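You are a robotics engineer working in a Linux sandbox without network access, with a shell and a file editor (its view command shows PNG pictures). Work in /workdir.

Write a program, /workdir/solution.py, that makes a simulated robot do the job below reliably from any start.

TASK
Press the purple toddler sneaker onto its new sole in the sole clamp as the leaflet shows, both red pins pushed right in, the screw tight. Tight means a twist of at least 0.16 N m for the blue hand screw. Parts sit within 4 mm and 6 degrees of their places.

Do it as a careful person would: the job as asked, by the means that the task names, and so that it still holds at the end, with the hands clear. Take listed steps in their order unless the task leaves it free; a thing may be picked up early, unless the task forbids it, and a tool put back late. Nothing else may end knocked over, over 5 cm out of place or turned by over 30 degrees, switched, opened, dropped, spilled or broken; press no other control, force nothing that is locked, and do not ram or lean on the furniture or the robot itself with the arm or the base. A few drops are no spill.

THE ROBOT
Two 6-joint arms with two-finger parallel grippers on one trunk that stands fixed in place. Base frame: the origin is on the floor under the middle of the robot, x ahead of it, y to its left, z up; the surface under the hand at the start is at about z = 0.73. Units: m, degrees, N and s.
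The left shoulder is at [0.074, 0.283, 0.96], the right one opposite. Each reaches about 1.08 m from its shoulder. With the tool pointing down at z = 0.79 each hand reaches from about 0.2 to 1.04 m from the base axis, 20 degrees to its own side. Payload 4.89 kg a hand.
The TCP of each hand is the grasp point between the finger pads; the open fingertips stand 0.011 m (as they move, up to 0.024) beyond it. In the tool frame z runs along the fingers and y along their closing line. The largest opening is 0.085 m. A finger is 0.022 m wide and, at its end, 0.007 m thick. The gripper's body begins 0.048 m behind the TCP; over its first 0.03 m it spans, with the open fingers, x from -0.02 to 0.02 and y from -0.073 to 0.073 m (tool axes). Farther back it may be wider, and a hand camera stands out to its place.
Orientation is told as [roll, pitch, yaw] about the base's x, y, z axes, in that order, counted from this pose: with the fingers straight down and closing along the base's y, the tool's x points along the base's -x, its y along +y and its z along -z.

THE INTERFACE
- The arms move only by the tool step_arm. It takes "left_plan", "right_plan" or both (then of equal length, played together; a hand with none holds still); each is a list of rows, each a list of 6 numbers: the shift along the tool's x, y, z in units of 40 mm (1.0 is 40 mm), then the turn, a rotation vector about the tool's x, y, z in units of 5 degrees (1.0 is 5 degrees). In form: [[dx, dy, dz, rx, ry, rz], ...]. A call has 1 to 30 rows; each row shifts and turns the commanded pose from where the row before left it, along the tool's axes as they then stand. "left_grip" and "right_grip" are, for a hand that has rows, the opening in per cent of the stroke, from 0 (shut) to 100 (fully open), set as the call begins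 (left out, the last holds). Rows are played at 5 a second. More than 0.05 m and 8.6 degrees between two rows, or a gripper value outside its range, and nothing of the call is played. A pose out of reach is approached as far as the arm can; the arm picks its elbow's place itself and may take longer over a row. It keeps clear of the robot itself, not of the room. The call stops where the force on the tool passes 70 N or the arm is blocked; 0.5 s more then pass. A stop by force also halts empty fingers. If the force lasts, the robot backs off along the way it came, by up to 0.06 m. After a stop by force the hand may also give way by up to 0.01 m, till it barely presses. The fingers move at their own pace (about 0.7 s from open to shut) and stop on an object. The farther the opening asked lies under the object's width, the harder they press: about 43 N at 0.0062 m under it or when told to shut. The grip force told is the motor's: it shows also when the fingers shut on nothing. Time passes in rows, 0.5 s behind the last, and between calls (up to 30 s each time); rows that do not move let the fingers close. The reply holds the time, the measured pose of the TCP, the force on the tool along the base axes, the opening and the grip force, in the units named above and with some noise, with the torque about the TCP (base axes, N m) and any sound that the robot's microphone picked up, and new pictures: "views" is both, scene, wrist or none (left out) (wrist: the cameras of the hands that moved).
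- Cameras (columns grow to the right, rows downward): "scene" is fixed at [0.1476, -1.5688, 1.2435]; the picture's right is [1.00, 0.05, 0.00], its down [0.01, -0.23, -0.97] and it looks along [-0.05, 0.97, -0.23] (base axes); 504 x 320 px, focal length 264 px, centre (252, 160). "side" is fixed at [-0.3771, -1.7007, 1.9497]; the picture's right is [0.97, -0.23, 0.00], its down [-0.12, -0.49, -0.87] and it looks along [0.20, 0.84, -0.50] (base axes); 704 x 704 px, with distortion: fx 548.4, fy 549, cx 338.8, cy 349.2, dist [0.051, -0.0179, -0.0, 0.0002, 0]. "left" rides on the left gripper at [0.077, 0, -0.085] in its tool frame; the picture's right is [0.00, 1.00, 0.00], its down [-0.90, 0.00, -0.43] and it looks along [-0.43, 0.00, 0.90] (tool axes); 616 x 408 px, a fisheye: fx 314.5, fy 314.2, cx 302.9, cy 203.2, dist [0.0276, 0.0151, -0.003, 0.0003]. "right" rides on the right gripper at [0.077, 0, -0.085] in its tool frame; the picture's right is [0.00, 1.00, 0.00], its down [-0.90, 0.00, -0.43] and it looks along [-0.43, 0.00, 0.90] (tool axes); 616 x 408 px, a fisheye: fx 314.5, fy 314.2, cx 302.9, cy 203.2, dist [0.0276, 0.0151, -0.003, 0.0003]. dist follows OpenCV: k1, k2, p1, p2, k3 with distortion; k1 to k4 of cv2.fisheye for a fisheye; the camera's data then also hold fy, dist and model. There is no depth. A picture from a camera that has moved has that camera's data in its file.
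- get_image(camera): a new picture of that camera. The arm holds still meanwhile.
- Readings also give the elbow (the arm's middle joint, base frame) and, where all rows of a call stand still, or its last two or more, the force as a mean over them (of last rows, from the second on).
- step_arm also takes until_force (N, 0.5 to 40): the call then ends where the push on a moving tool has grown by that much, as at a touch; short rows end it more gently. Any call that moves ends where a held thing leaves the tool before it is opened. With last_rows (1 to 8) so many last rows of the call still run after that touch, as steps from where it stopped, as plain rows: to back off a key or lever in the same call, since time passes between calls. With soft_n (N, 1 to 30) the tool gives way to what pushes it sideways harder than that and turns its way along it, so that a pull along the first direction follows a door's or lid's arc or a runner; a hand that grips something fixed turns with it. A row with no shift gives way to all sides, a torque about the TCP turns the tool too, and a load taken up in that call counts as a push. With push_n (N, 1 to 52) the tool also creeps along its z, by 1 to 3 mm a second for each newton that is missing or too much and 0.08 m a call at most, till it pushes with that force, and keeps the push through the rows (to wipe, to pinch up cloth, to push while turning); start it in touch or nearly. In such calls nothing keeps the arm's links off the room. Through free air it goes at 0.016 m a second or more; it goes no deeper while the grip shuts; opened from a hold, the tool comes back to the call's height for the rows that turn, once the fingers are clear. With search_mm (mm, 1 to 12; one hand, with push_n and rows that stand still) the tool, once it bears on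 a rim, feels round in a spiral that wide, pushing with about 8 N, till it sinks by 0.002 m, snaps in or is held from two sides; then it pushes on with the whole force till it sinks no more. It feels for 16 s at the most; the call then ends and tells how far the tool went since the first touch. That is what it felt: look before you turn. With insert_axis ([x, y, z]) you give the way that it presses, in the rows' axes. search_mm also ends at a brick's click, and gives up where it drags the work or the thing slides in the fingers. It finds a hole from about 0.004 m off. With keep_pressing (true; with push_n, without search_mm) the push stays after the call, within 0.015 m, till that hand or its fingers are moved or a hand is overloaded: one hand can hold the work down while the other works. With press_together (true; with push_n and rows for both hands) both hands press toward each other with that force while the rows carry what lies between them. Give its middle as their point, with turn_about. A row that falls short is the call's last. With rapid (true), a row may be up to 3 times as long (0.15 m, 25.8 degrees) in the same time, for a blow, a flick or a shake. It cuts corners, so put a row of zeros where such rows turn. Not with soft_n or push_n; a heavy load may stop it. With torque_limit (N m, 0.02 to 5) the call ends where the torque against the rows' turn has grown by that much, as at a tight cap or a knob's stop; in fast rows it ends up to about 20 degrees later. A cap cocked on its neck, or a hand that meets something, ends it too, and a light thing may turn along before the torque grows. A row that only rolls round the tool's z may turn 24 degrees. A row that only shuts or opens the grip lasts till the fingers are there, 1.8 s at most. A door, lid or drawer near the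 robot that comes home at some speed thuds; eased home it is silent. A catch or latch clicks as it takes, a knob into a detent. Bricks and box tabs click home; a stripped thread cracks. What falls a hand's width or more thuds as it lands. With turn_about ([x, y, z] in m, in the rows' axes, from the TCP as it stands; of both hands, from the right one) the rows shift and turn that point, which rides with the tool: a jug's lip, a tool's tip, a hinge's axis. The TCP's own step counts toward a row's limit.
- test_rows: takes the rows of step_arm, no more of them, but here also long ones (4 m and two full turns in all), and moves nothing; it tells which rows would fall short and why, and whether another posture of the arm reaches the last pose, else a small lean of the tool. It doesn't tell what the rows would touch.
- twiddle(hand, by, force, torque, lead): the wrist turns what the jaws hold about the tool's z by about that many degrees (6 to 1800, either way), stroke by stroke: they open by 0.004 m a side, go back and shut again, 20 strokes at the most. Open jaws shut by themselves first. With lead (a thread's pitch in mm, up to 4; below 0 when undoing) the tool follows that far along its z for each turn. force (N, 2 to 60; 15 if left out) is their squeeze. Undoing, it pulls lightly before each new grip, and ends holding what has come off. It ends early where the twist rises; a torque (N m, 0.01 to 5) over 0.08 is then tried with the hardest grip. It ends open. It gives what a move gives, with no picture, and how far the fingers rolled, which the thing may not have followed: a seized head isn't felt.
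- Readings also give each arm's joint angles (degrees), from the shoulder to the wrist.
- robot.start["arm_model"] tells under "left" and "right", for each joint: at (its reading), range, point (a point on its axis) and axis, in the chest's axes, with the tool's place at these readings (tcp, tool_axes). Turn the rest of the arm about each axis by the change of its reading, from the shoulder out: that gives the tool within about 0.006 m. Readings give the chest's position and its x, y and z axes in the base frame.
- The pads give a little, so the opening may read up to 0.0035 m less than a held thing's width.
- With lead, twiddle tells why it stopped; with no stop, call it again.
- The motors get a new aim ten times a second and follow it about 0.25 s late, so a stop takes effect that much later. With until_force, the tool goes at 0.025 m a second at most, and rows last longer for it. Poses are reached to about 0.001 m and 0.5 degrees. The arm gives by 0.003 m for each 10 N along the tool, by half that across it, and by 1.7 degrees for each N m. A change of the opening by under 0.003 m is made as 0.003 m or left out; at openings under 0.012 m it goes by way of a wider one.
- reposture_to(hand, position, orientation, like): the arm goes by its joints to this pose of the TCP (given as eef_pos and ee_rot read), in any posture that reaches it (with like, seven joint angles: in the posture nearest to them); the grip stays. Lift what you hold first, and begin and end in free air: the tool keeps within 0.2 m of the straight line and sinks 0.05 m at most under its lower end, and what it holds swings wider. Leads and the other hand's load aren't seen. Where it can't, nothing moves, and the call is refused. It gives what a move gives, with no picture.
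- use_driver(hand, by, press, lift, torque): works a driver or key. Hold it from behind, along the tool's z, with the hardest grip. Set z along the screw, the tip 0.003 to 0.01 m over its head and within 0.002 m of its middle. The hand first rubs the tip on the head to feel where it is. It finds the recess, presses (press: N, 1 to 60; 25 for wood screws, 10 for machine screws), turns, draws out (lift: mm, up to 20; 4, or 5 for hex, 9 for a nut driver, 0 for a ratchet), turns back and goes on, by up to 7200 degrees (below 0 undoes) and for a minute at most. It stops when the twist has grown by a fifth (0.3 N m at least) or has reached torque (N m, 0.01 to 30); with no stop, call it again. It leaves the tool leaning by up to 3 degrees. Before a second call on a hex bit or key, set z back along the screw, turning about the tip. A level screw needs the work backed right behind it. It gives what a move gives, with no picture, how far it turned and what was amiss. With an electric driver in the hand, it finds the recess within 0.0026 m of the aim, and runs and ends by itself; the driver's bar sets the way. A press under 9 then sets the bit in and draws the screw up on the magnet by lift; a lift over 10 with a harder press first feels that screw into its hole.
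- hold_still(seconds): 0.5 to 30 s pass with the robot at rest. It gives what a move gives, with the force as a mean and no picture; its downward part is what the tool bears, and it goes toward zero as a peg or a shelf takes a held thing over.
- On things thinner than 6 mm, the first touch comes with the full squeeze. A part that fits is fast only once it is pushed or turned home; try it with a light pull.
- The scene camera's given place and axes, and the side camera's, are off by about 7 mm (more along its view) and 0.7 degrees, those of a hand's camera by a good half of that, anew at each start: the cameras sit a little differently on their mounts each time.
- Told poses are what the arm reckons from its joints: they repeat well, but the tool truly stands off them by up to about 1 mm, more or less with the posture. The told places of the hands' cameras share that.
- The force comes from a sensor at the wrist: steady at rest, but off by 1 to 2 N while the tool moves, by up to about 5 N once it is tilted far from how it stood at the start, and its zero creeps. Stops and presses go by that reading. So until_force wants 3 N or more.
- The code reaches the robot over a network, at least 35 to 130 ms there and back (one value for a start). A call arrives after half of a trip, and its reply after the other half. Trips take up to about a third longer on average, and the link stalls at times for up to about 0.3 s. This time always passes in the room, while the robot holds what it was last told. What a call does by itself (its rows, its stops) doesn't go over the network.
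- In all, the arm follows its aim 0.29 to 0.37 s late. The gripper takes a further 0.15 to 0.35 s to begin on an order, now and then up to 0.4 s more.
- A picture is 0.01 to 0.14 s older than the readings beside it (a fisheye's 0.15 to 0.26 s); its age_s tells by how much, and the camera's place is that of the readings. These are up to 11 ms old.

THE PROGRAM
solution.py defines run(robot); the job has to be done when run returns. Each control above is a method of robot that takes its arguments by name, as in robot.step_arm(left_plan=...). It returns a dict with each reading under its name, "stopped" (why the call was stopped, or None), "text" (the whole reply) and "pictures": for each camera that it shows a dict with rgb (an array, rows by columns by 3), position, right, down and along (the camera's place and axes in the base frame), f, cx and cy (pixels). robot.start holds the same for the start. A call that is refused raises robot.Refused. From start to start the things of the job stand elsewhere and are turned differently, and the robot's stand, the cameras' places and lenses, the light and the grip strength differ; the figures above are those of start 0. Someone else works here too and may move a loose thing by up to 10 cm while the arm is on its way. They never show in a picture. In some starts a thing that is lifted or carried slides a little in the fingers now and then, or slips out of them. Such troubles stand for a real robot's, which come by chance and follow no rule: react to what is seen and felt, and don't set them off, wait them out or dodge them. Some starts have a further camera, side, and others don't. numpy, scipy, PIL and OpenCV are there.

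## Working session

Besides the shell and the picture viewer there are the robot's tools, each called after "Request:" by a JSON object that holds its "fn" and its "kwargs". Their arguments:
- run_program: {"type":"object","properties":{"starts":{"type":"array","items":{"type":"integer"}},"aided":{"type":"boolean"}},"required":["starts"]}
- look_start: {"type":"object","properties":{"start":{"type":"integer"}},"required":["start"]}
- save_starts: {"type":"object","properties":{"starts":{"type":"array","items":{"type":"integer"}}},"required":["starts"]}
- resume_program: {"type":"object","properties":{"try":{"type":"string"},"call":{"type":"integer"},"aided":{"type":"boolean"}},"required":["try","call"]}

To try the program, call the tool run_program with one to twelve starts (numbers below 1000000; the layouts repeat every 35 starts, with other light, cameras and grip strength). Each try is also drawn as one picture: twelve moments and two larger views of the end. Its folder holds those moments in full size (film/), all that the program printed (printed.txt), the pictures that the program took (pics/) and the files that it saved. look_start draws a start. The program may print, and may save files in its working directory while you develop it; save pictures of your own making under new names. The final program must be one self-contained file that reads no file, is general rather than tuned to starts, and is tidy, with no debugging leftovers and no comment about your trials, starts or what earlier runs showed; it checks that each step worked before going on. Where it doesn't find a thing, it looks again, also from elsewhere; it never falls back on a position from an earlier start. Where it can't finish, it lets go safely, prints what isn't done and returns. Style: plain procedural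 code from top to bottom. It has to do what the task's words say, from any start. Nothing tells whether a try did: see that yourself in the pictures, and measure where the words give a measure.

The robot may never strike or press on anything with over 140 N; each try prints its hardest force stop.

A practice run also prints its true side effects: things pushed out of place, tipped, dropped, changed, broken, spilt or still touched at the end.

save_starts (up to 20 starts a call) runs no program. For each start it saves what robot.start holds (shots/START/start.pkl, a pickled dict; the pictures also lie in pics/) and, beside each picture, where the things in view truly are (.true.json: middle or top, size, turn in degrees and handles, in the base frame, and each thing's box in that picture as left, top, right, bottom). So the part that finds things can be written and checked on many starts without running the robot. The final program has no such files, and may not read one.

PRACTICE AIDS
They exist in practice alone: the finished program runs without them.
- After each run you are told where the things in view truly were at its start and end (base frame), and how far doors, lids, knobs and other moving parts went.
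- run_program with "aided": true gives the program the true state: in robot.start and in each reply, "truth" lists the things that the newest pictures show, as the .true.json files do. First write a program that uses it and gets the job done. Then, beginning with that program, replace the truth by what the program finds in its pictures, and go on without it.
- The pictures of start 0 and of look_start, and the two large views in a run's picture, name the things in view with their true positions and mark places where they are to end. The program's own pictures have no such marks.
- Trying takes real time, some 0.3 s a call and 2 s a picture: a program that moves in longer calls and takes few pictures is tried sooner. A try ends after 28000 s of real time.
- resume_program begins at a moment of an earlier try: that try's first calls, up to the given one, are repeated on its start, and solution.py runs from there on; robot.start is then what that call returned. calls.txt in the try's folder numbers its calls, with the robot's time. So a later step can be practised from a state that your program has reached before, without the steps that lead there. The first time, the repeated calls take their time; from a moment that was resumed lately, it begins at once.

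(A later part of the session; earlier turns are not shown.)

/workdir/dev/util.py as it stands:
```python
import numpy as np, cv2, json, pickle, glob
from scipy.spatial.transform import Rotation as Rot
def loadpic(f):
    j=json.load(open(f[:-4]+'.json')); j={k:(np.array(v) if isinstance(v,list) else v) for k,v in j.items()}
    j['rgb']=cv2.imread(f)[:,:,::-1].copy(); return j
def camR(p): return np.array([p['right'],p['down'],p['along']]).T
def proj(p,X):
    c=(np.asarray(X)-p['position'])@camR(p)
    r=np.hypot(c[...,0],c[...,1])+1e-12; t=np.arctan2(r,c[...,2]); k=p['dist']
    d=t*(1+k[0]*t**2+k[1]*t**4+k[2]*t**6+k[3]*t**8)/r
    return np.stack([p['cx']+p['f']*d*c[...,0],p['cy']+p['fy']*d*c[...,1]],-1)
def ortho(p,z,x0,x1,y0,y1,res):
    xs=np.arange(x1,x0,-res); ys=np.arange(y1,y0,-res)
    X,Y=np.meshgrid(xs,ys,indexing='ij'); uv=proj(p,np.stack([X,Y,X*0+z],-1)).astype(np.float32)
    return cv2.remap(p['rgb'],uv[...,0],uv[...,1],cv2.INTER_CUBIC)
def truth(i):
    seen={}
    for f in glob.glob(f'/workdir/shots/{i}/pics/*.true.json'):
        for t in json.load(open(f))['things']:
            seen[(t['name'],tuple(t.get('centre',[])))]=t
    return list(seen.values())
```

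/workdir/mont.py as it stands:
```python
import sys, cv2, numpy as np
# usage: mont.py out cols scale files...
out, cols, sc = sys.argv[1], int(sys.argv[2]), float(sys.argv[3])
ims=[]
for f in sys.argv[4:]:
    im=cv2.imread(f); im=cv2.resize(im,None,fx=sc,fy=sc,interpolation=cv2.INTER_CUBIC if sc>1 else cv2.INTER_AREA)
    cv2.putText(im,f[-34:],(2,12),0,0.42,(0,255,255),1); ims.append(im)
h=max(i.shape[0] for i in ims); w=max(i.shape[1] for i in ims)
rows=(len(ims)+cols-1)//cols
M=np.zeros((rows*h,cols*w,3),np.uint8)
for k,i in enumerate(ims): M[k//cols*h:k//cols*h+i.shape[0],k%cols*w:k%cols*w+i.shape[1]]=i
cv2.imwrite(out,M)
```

View /workdir/v/a.png

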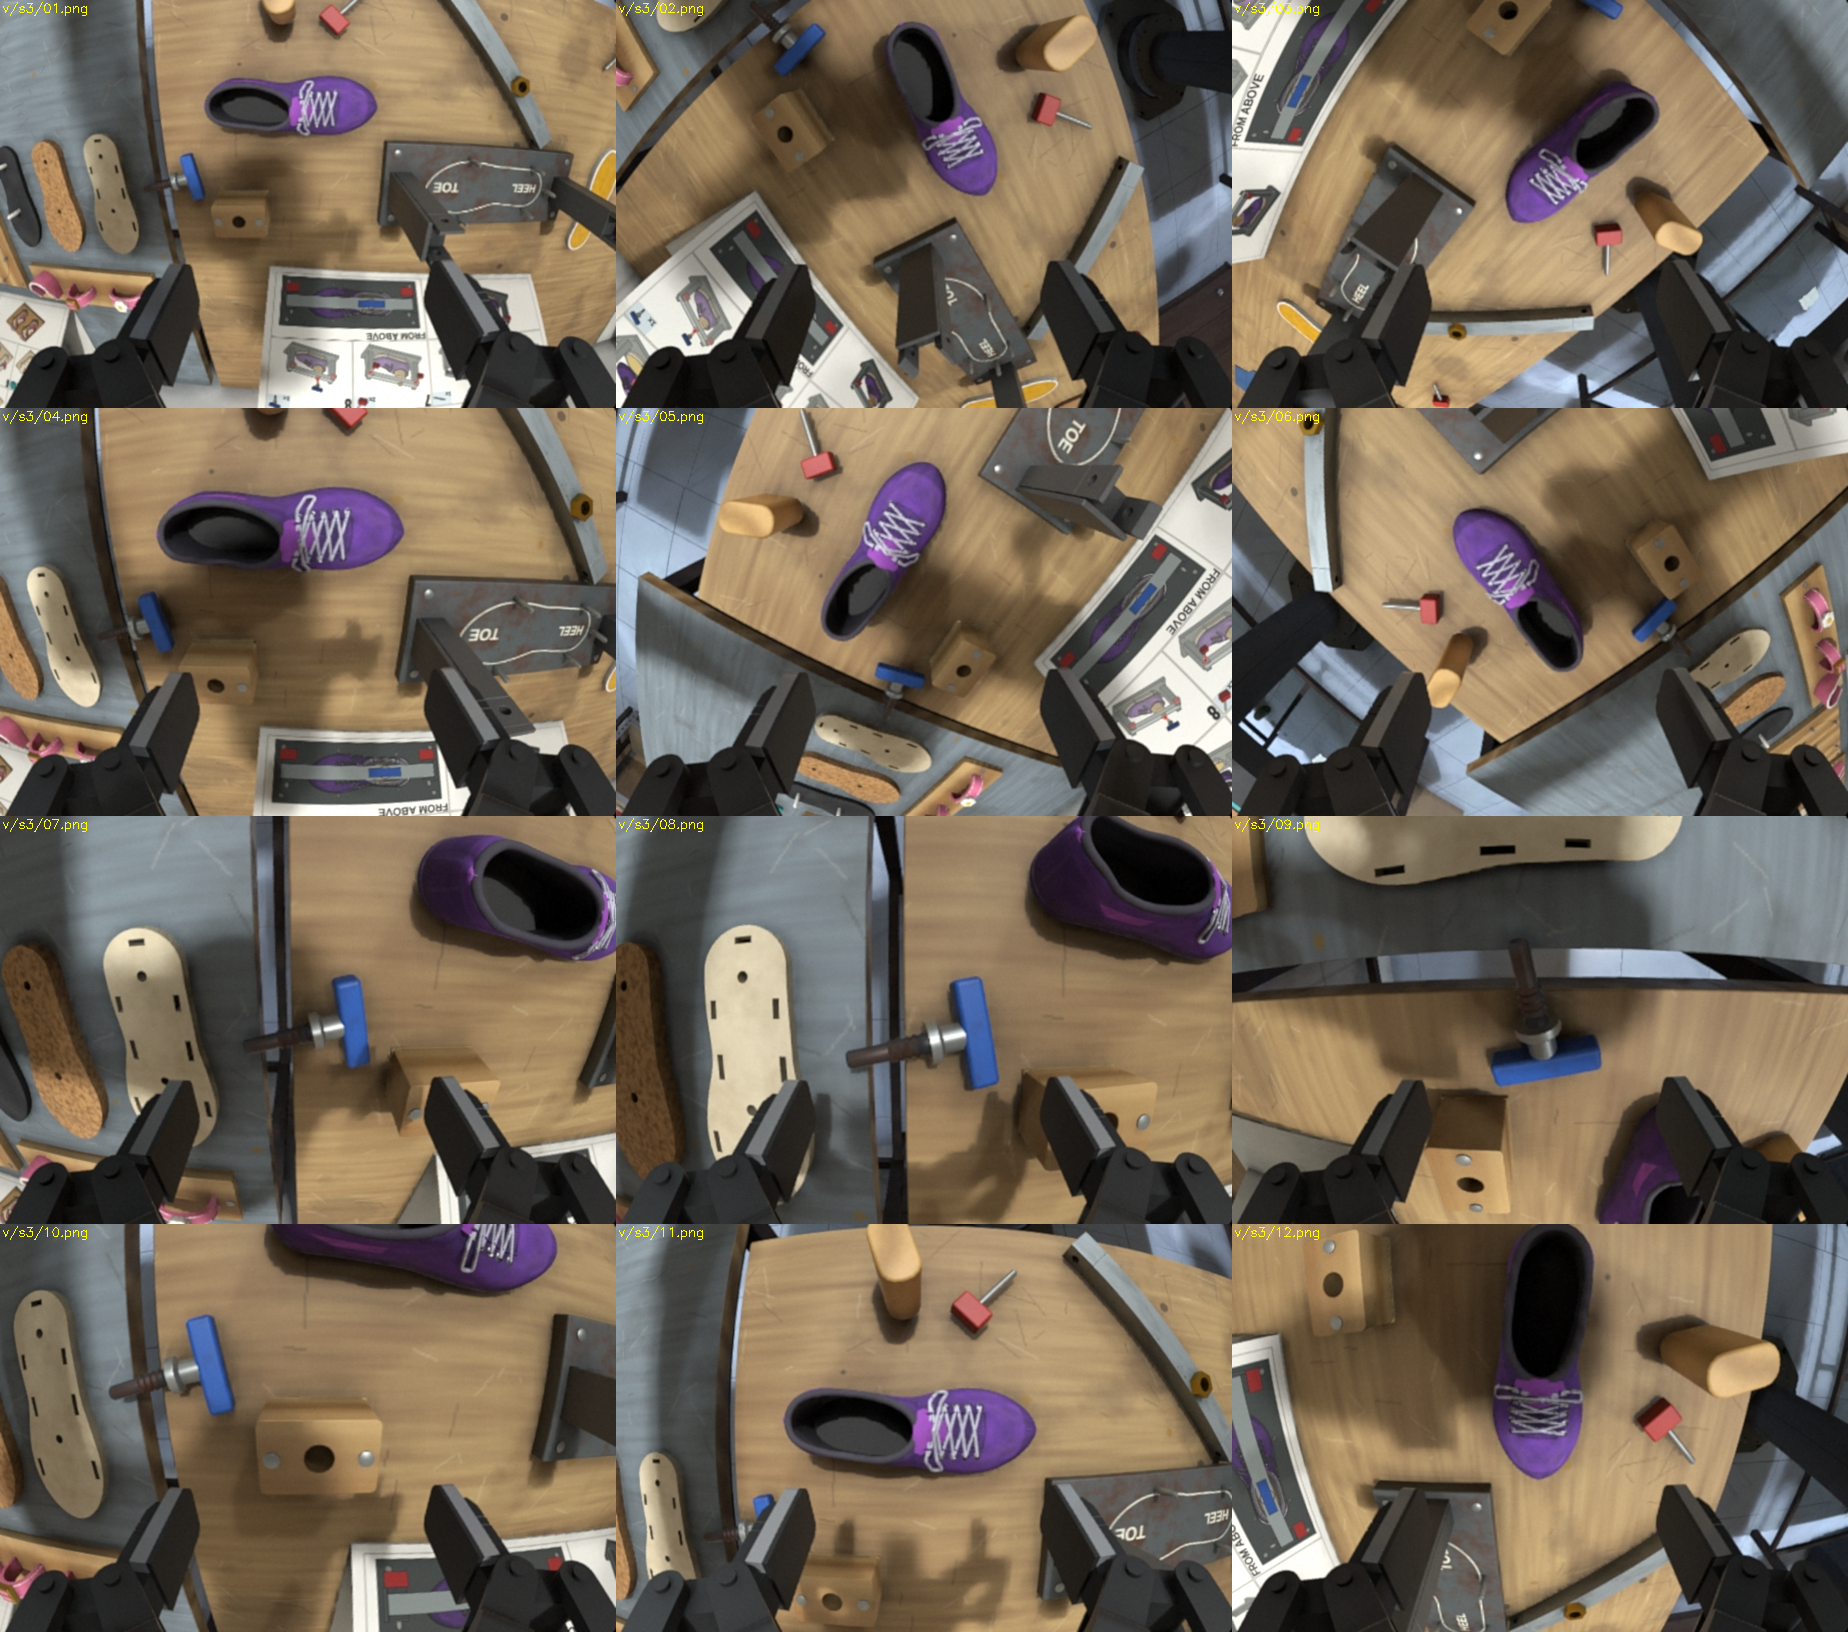

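View /workdir/v/b.png

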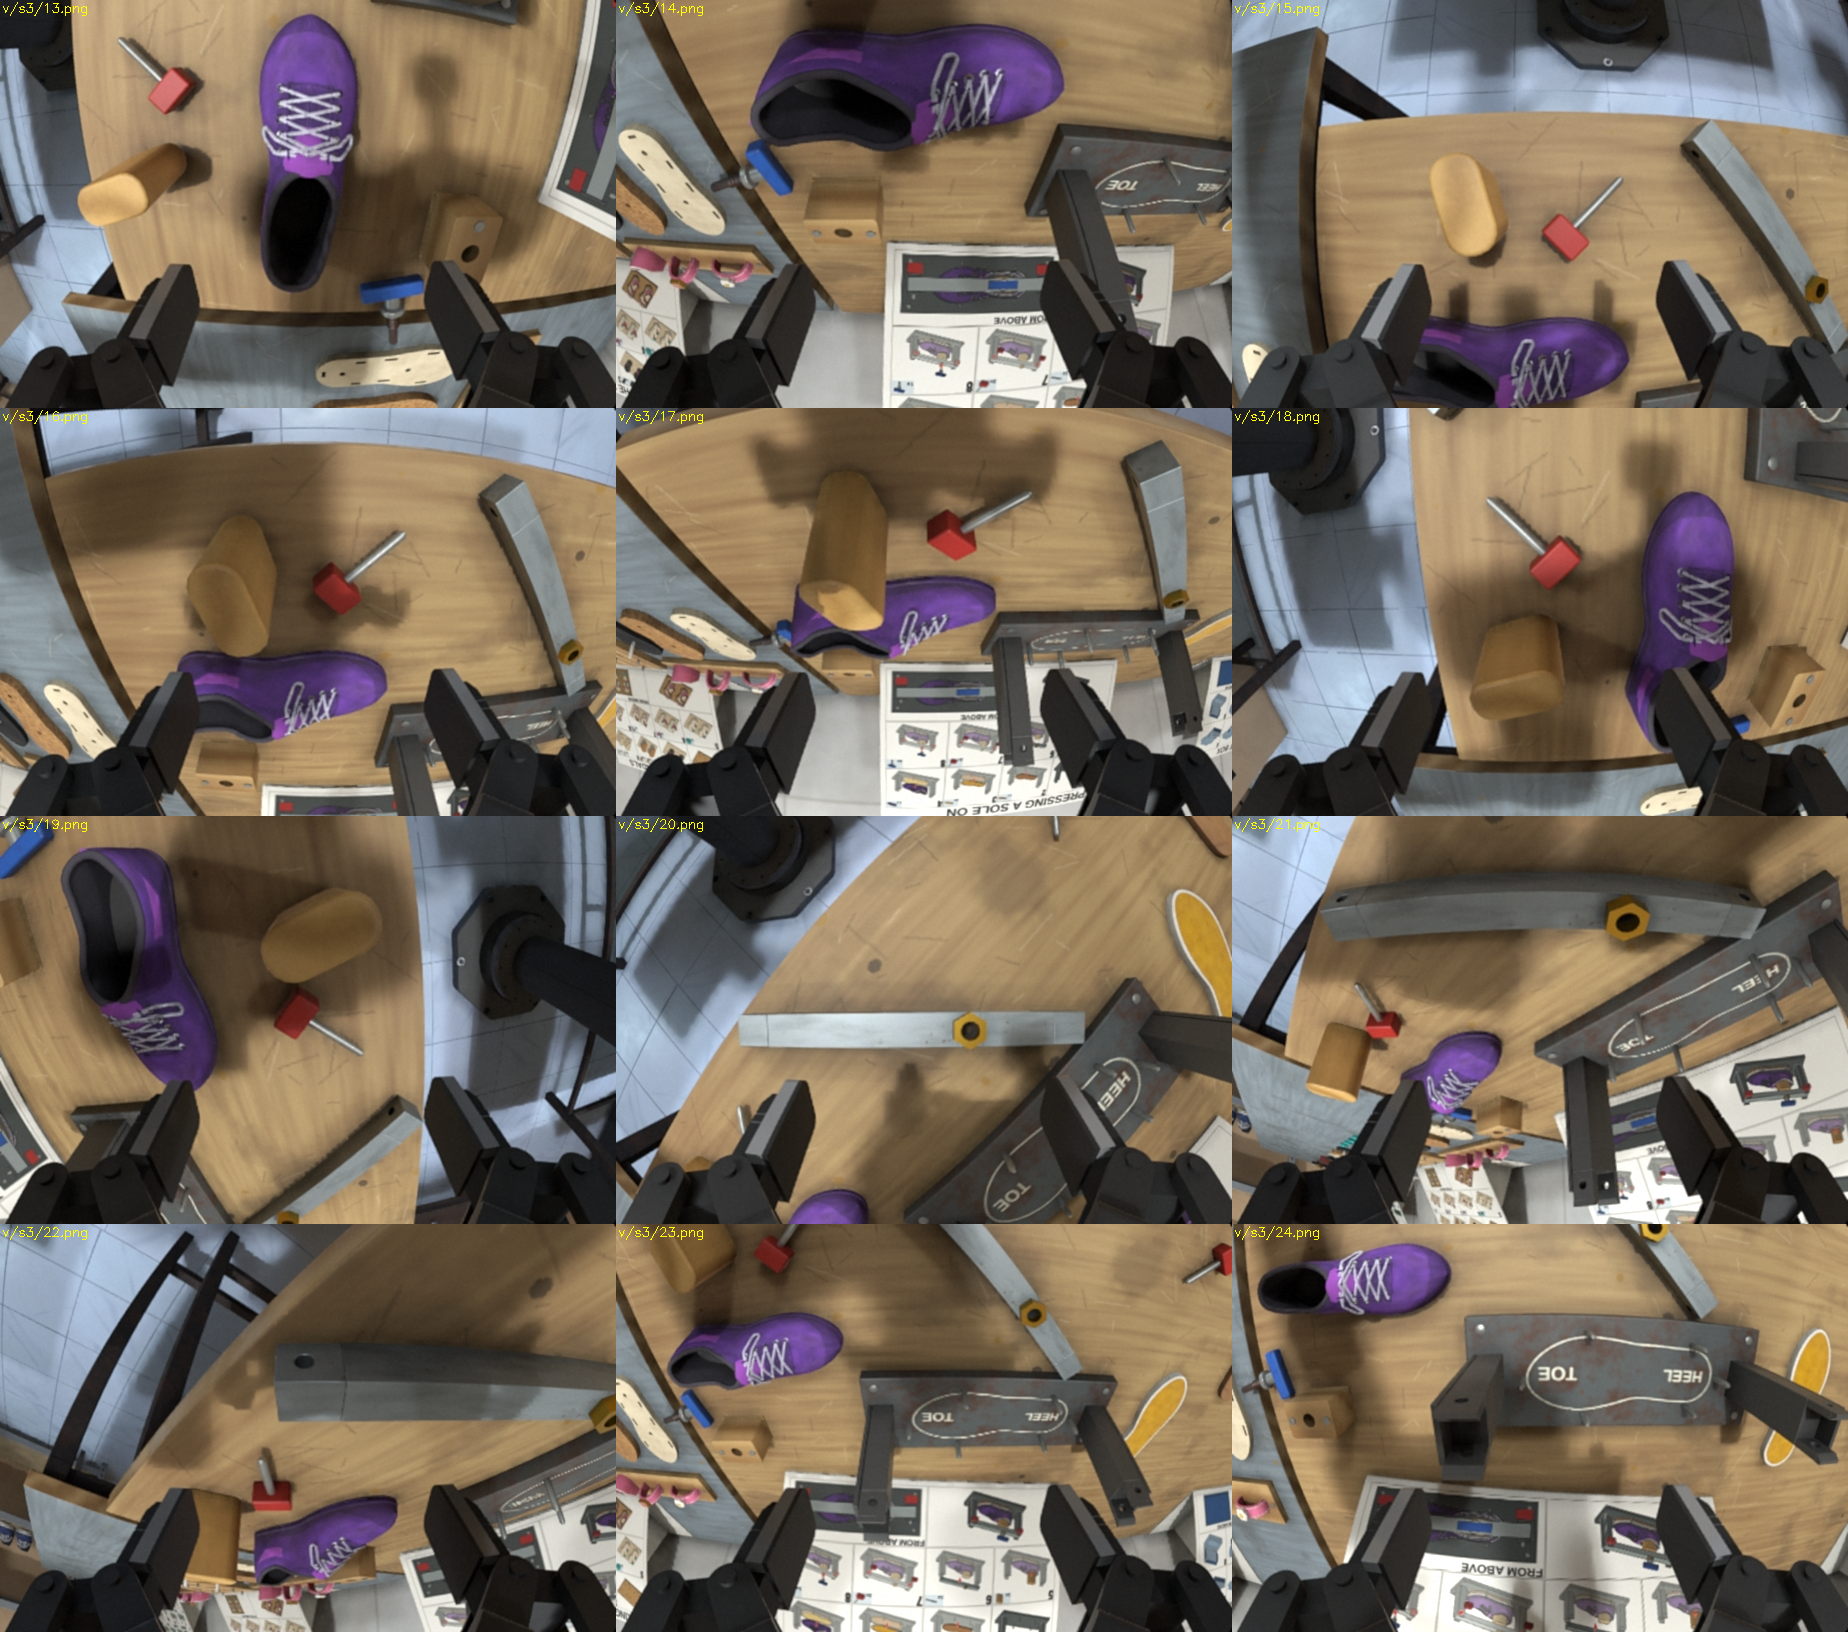

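View /workdir/v/c.png

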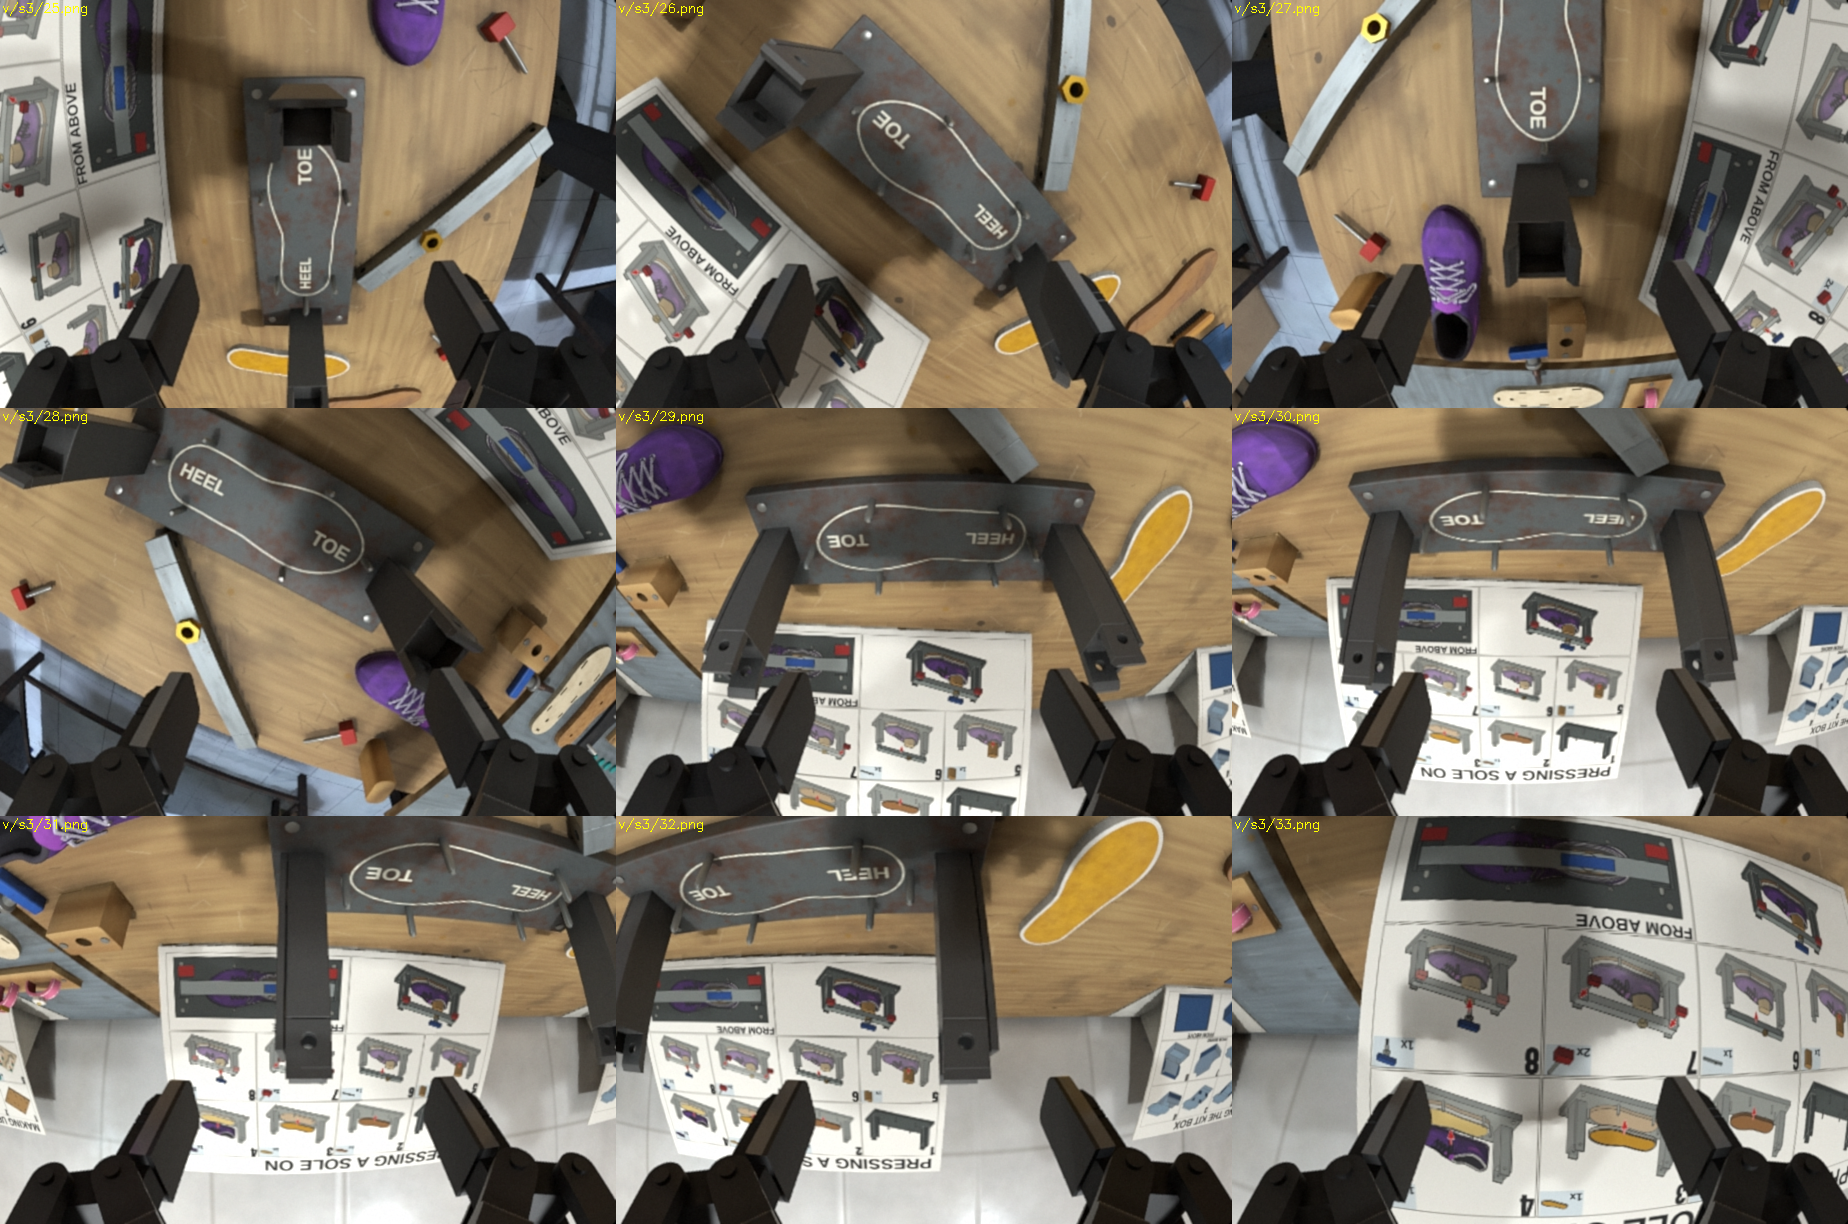

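```bash
cd /workdir; python3 - <<'E'
import cv2
for i in (33,34,35,36):
    cv2.imwrite(f'v/r{i}.png',cv2.imread(f'v/s3/{i}.png')[::-1,::-1][70:,30:586])
E
python3 mont.py v/a.png 2 1.7 v/r3[3-6].png; python3 mont.py v/b.png 3 1 v/s3/{38,44,45,46,47,48,49,50,53}.png
```

```text
(no output)
```

View /workdir/v/a.png

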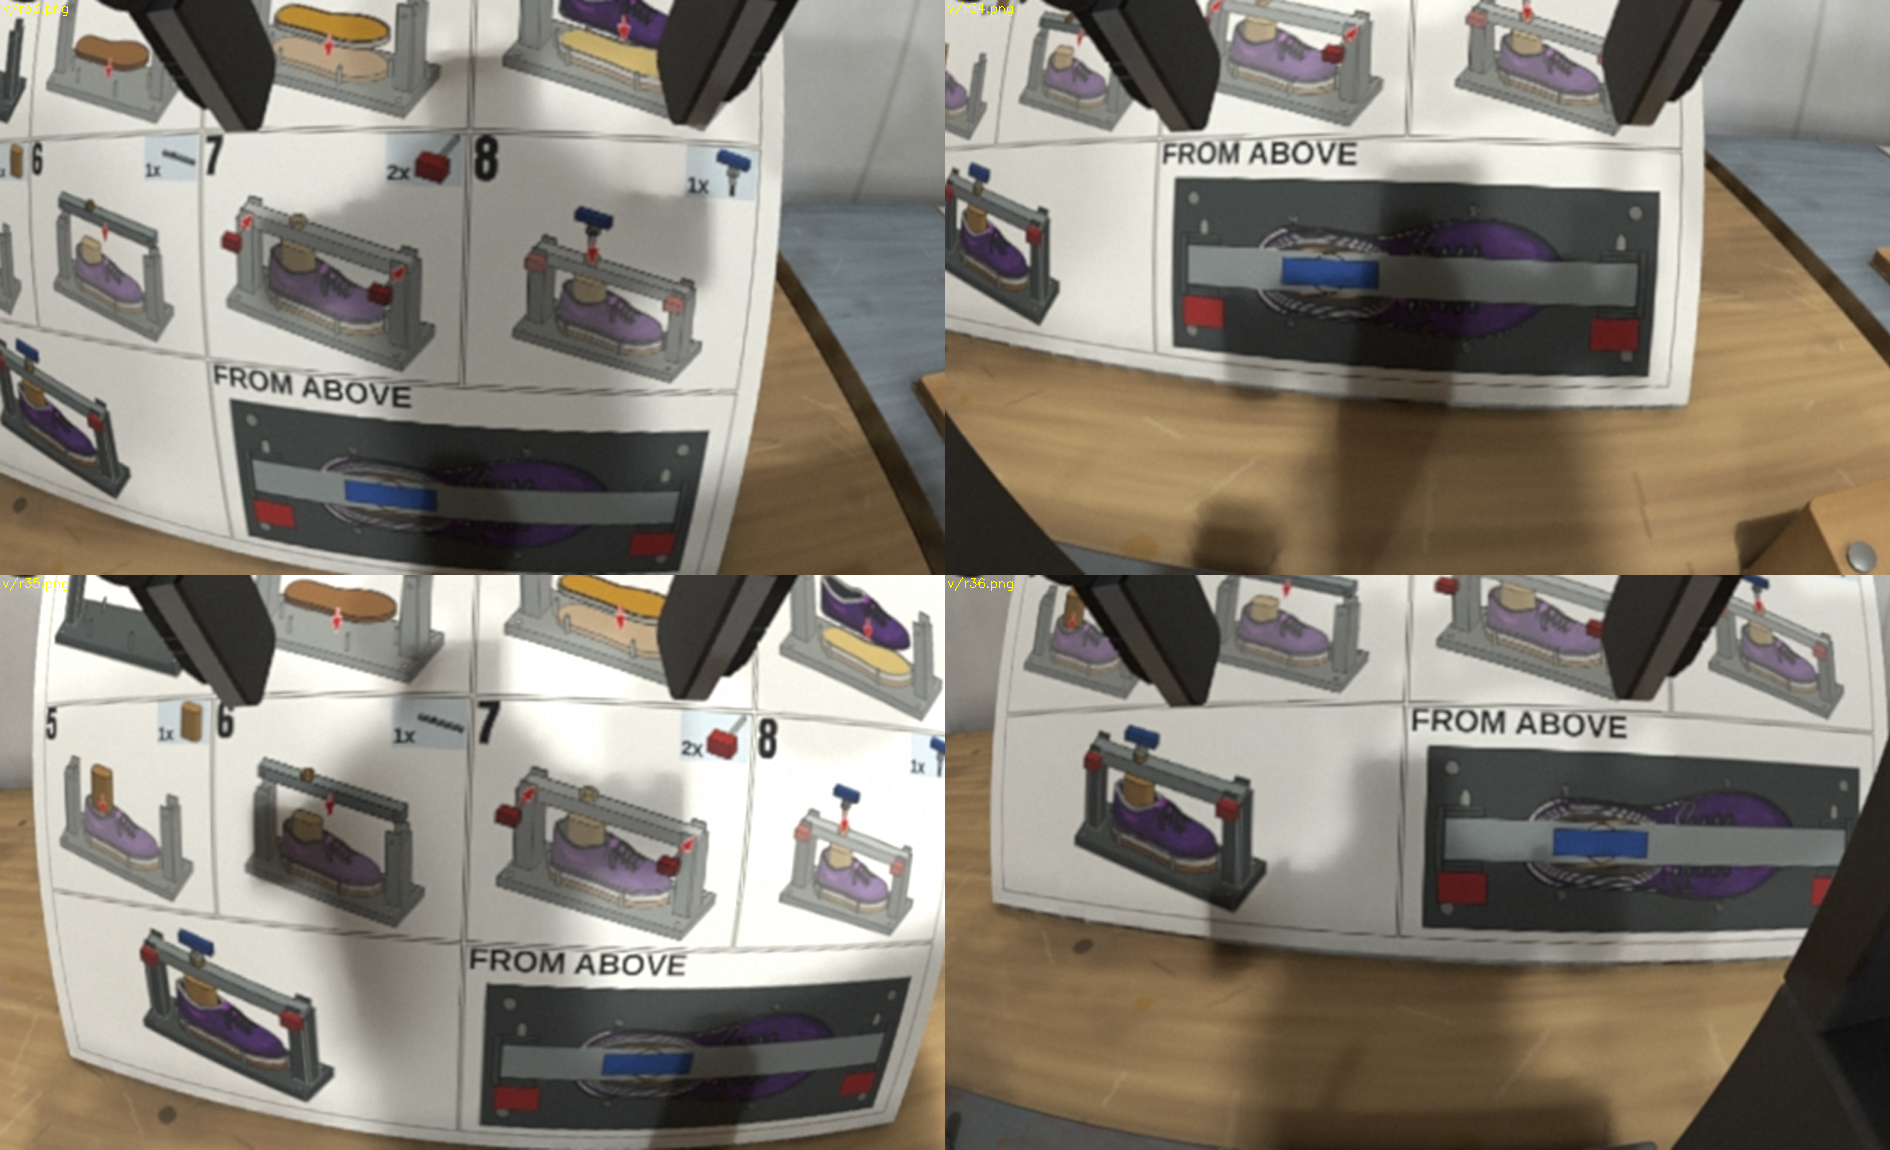

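View /workdir/v/b.png

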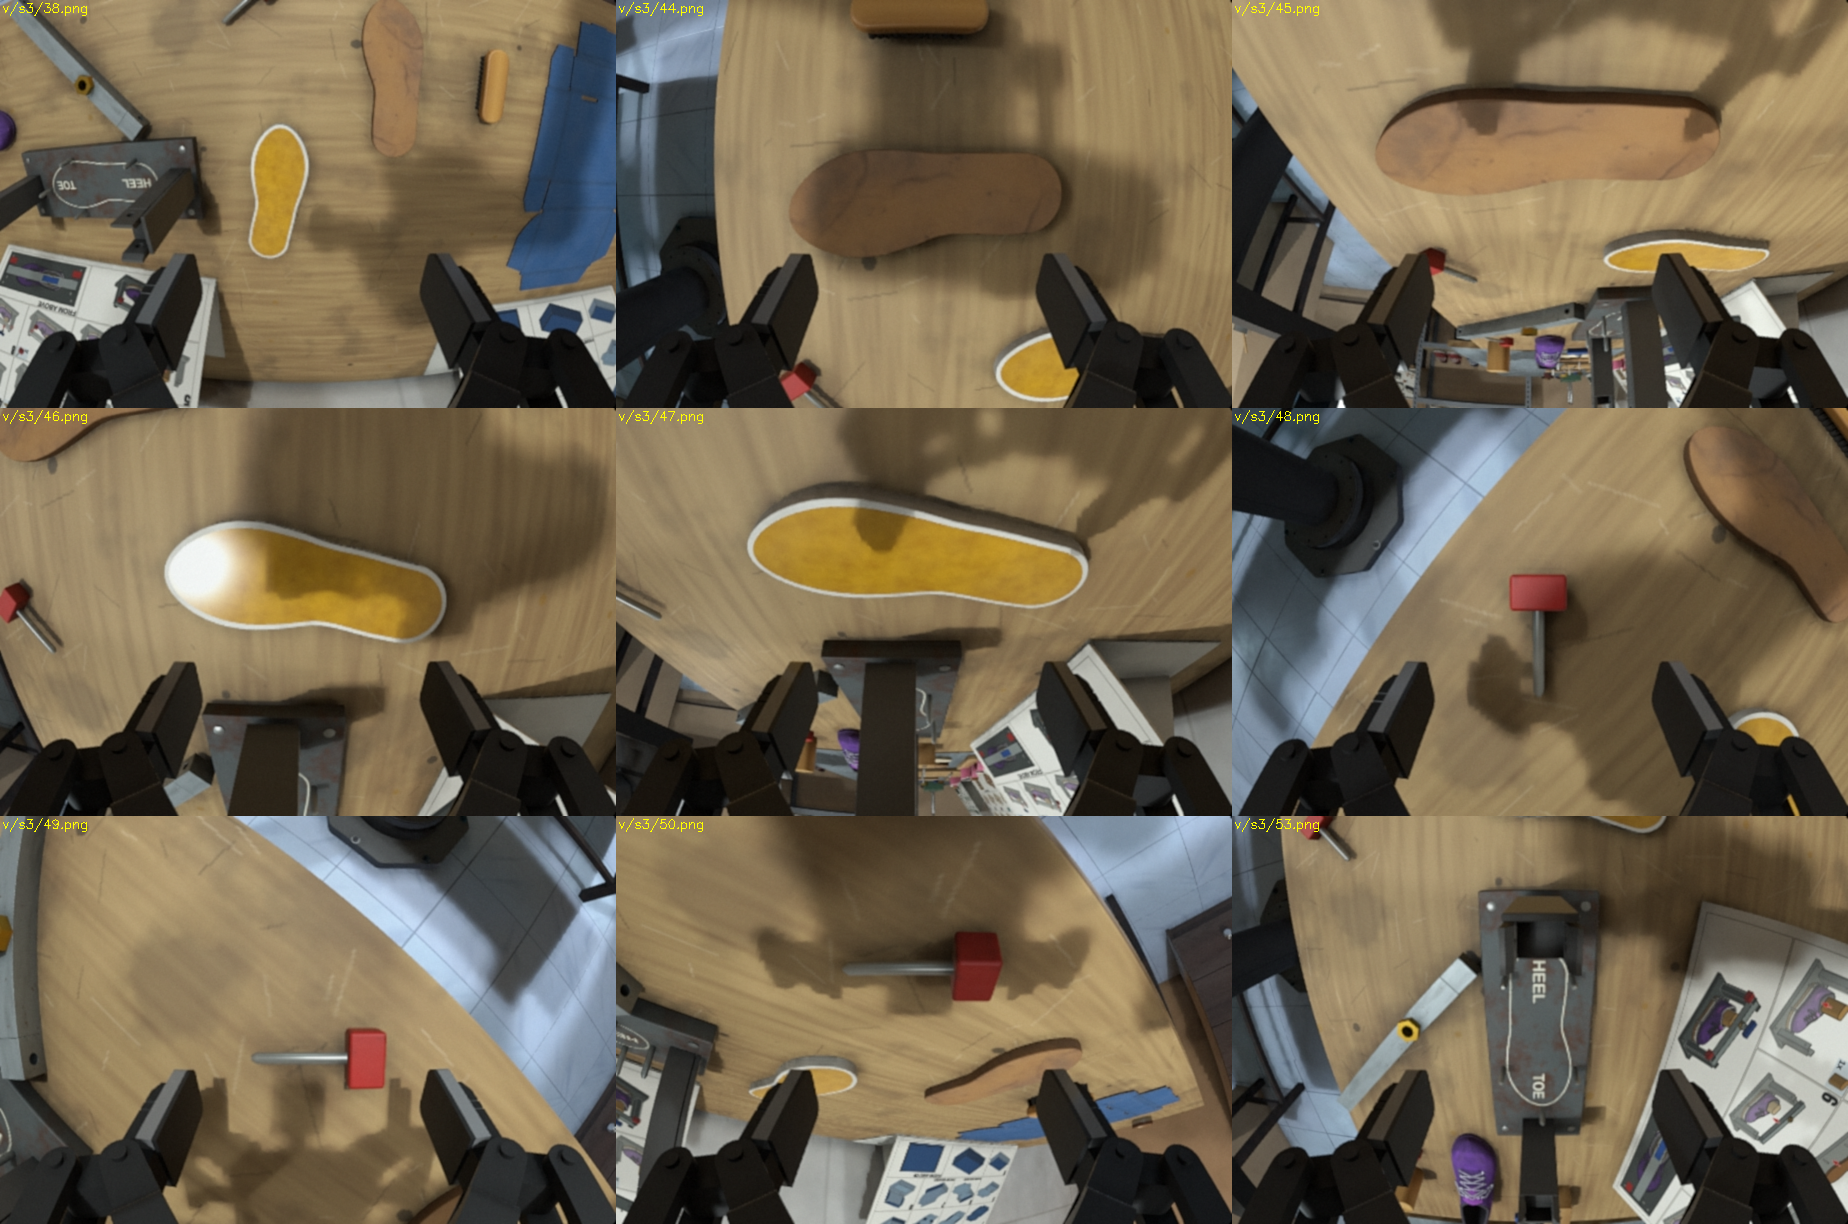

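```bash
cd /workdir/dev; cat >> util.py <<'E'
def rays_cam(p,uv):
    uv=np.asarray(uv,float); x=(uv[...,0]-p['cx'])/p['f']; y=(uv[...,1]-p['cy'])/p['fy']; d=np.hypot(x,y)+1e-12; t=d.copy(); k=p['dist']
    for _ in range(8): t=d/(1+k[0]*t**2+k[1]*t**4+k[2]*t**6+k[3]*t**8)
    return np.stack([np.sin(t)*x/d,np.sin(t)*y/d,np.cos(t)],-1)
def rays(p,uv): return rays_cam(p,uv)@camR(p).T
def fixed(p,e):
    q=dict(p); R=camR(p); u,_,vt=np.linalg.svd(R); R=u@vt; q['position']=p['position']+R@e[:3]; R=R@Rot.from_rotvec(e[3:6]).as_matrix()
    q['right'],q['down'],q['along']=R.T; return q
def onplane(p,uv,z):
    d=rays(p,uv); return p['position']+d*((z-p['position'][2])/d[...,2])[...,None]
def tri(obs):
    A=np.zeros((3,3)); b=np.zeros(3)
    for p,uv in obs:
        d=rays(p,uv); M=np.eye(3)-np.outer(d,d); A+=M; b+=M@p['position']
    X=np.linalg.solve(A,b); return X,[np.linalg.norm(proj(p,X)-uv).round(1) for p,uv in obs]
def planeview(p,o,ex,ey,w,h,res,grid=0.01):
    a=np.arange(-w/2,w/2+1e-9,res); b=np.arange(h/2,-h/2-1e-9,-res); A,B=np.meshgrid(a,b)
    uv=proj(p,np.array(o)+A[...,None]*np.array(ex,float)+B[...,None]*np.array(ey,float)).astype(np.float32)
    im=cv2.remap(p['rgb'],uv[...,0],uv[...,1],cv2.INTER_CUBIC)[:,:,::-1].copy()
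    im=(255*(im/255.)**0.6).astype(np.uint8)
    if grid:
        for x in np.arange(-int(w/2/grid),int(w/2/grid)+1)*grid:
            cv2.putText(im,'%d'%round(x*1000),(int((x+w/2)/res)-10,im.shape[0]-3),0,0.35,(0,255,255),1)
            for y in np.arange(-int(h/2/grid),int(h/2/grid)+1)*grid:
                cv2.circle(im,(round((x+w/2)/res),round((h/2-y)/res)),1,(0,0,255) if abs(x*y)<1e-9 else (0,255,0),-1)
    return im
E
cat > ba0.py <<'E'
from util import *
from scipy.optimize import least_squares
import scipy.sparse as sp
L=pickle.load(open('../runs/004_start3/log.pkl','rb'))
P=[r['pictures'][h] for h,r in L]; H=np.array([h=='left' for h,r in L]).astype(int)
sift=cv2.SIFT_create(contrastThreshold=0.012); F=[]
for p in P:
    g=cv2.cvtColor(p['rgb'],cv2.COLOR_RGB2GRAY); m=np.full(g.shape,255,np.uint8); m[240:,:215]=0; m[240:,410:]=0; m[385:]=0
    k,d=sift.detectAndCompute(g,m); F.append((np.array([a.pt for a in k])-0.25,d))
I=[];J=[];A=[];B=[]
bf=cv2.BFMatcher()
for i in range(len(P)):
    for j in range(i):
        ms=[a for a,b in bf.knnMatch(F[i][1],F[j][1],k=2) if a.distance<0.7*b.distance]
        for a in ms: I.append(i);J.append(j);A.append(F[i][0][a.queryIdx]);B.append(F[j][0][a.trainIdx])
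I,J,A,B=map(np.array,(I,J,A,B)); print(len(I))
def cams(x):
    Q=[fixed(p,x[6*h:6*h+6]) for p,h in zip(P,H)]
    if len(x)>14:
        Q=[fixed(q,e) for q,e in zip(Q,x[14:].reshape(-1,6))]
    return Q
def res(x,sel,full=False):
    Q=cams(x); R=np.array([camR(q) for q in Q]); C=np.array([q['position'] for q in Q])
    a=np.einsum('nij,nj->ni',R[I[sel]],rays_cam(P[0],A[sel]+x[12:14]*100)); b=np.einsum('nij,nj->ni',R[J[sel]],rays_cam(P[0],B[sel]+x[12:14]*100)); t=C[J[sel]]-C[I[sel]]
    n=np.cross(a,b); e=(n*t).sum(1)/np.sqrt((np.cross(t,a)**2).sum(1)+(np.cross(t,b)**2).sum(1))*314
    if full:
        s=(np.cross(t,b)*n).sum(1)/(n*n).sum(1); return e,C[I[sel]]+a*s[:,None]
    return np.r_[e,x[14:]/0.0005*0.3]
x=np.zeros(14); al=np.ones(len(I),bool)
for th in (15,4,1.5):
    e,X=res(x,al,True); sel=(abs(e)<th)&(X[:,2]>0.68)&(X[:,2]<1.0)
    x=least_squares(res,x,args=(sel,),loss='cauchy',f_scale=th/4,x_scale=0.001).x
    print(sel.sum(),np.median(abs(res(x,sel))),(x*1000).round(2))
x0=x.copy(); x=np.r_[x,np.zeros(6*len(P))]
x=least_squares(res,x,args=(sel,),loss='soft_l1',f_scale=0.4,x_scale=0.001,max_nfev=12).x
print(np.median(abs(res(x,sel))),(x[:14]*1000).round(2)); print('view err',(x[14:].reshape(-1,6)*1000).std(0))
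e,X=res(x,sel,True); 
for h in (0,1):
  m=(abs(X[:,2]-0.73)<0.004)&(H[I[sel]]==h)&(H[J[sel]]==h); print(h,m.sum(),np.median(X[m,2]))
Q=cams(x); Q0=cams(x0)
for q in Q: q['cx']-=x[12]*100; q['cy']-=x[13]*100
print(np.array([(a['position']-b['position'])*1000 for a,b in zip(Q,Q0)]).round(1).T)
pickle.dump(Q,open('Q3.pkl','wb'))
E
time python3 ba0.py
```

```text
45256
23350 0.295417321418981 [-4.26  1.31 10.33 13.02 -1.28  9.49 -1.74  1.97  6.67 -4.64 -8.88 -0.41
 10.12  3.57]
22117 0.27299734377626766 [-4.43  1.44 10.44 12.49 -2.27  9.54 -2.02  2.    6.69 -5.66 -9.58 -0.42
 14.87  0.11]
21060 0.2546866621904561 [-4.43  1.45 10.45 12.24 -2.34  9.5  -1.98  2.08  6.67 -5.75 -9.77 -0.39
 15.23 -0.64]
0.18099298907890243 [-4.39  1.28 10.16 11.7   0.28  9.79 -1.7   1.7   6.66 -6.15 -8.05  0.06
  6.95  0.64]
view err [0.2418559  0.1858702  0.3062819  0.67708568 0.54245855 0.4735015 ]
0 3302 0.7300593267463007
1 1538 0.7301943713227911
[[-0.9 -0.1 -0.1 -0.3 -0.2 -0.4  0.1 -0.4 -0.3  0.3 -0.3 -0.2  0.   0.3
  -0.3 -0.5 -0.2  0.4  0.2  0.1 -0.4 -0.2 -0.3 -0.1 -0.5 -0.4 -0.7 -0.2
   0.  -0.7 -0.4 -0.4 -0.4 -0.6 -0.1 -1.  -0.3 -0.6 -0.3 -0.3  0.2 -0.2
   0.   0.4  0.3  0.4  0.7  0.5 -0.1 -0.2  0.3 -0.3 -0.2  0.5 -0.3]
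 [-0.1  0.  -0.1 -0.1  0.2  0.3 -0.   0.6  0.1 -0.2  0.4  0.  -0.4  0.2
  -0.1  0.  -0.1  0.1  0.4 -0.1 -0.4 -0.1  0.3 -0.  -0.1 -0.4 -0.2  0.
   0.   0.2  0.4 -0.3  0.2 -0.   0.1  0.2 -0.   0.1  0.9 -0.3 -0.4  0.3
   0.5  0.   0.8  0.4  0.7  0.1  0.2 -0.3  0.   0.2  0.2  0.3 -0.4]
 [ 0.7  0.  -0.1  0.5  0.4 -0.1  0.1  0.2 -0.  -0.1  0.2  0.2  0.1  0.3
  -0.4  0.1 -0.1 -0.5 -0.1  0.1  0.4 -0.3 -0.   0.   0.6  0.5  0.4  0.4
   0.3  0.2 -0.3 -0.3 -0.3  0.6 -0.   0.9  0.   0.2 -0.2 -0.1 -0.3 -0.5
  -0.2 -0.  -0.2 -0.2 -0.  -0.3  0.1 -0.1 -0.3 -0.3  0.1 -0.1 -0. ]]
real	0m47.447s
user	1m0.497s
sys	0m1.562s
```

```bash
cd /workdir/dev; python3 - <<'E'
from util import *
Q=pickle.load(open('Q3.pkl','rb'))
def hp(im):
    g=im.astype(np.float32).mean(2); g=cv2.GaussianBlur(g,(0,0),1)-cv2.GaussianBlur(g,(0,0),5); return g/g.std()
for z in np.arange(0.738,0.748,0.0005):
    v=[hp(planeview(Q[i],[0.86,-0.02,z],[0,-1,0],[1,0,0],0.17,0.07,0.0005,0)) for i in (24,26,28,29,30,52)]
    print(round(z,4),np.mean(v,0).var())
ims=[planeview(Q[i],[0.86,-0.02,0.742],[0,-1,0],[1,0,0],0.31,0.13,0.00033) for i in (24,26,28,29,52,53)]
cv2.imwrite('../v/a.png',np.vstack([np.hstack(ims[k:k+2]) for k in (0,2,4)]))
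E
```

```text
0.738 0.14531562
0.7385 0.1363
0.739 0.13053802
0.7395 0.12912038
0.74 0.13242124
0.7405 0.14088508
0.741 0.1548073
0.7415 0.17475933
0.742 0.20174354
0.7425 0.23724684
0.743 0.28424633
0.7435 0.34647968
0.744 0.42801076
0.7445 0.5306306
0.745 0.6492561
0.7455 0.76924354
0.746 0.868314
0.7465 0.92395157
0.747 0.9220032
0.7475 0.86146796
0.748 0.75686973
```

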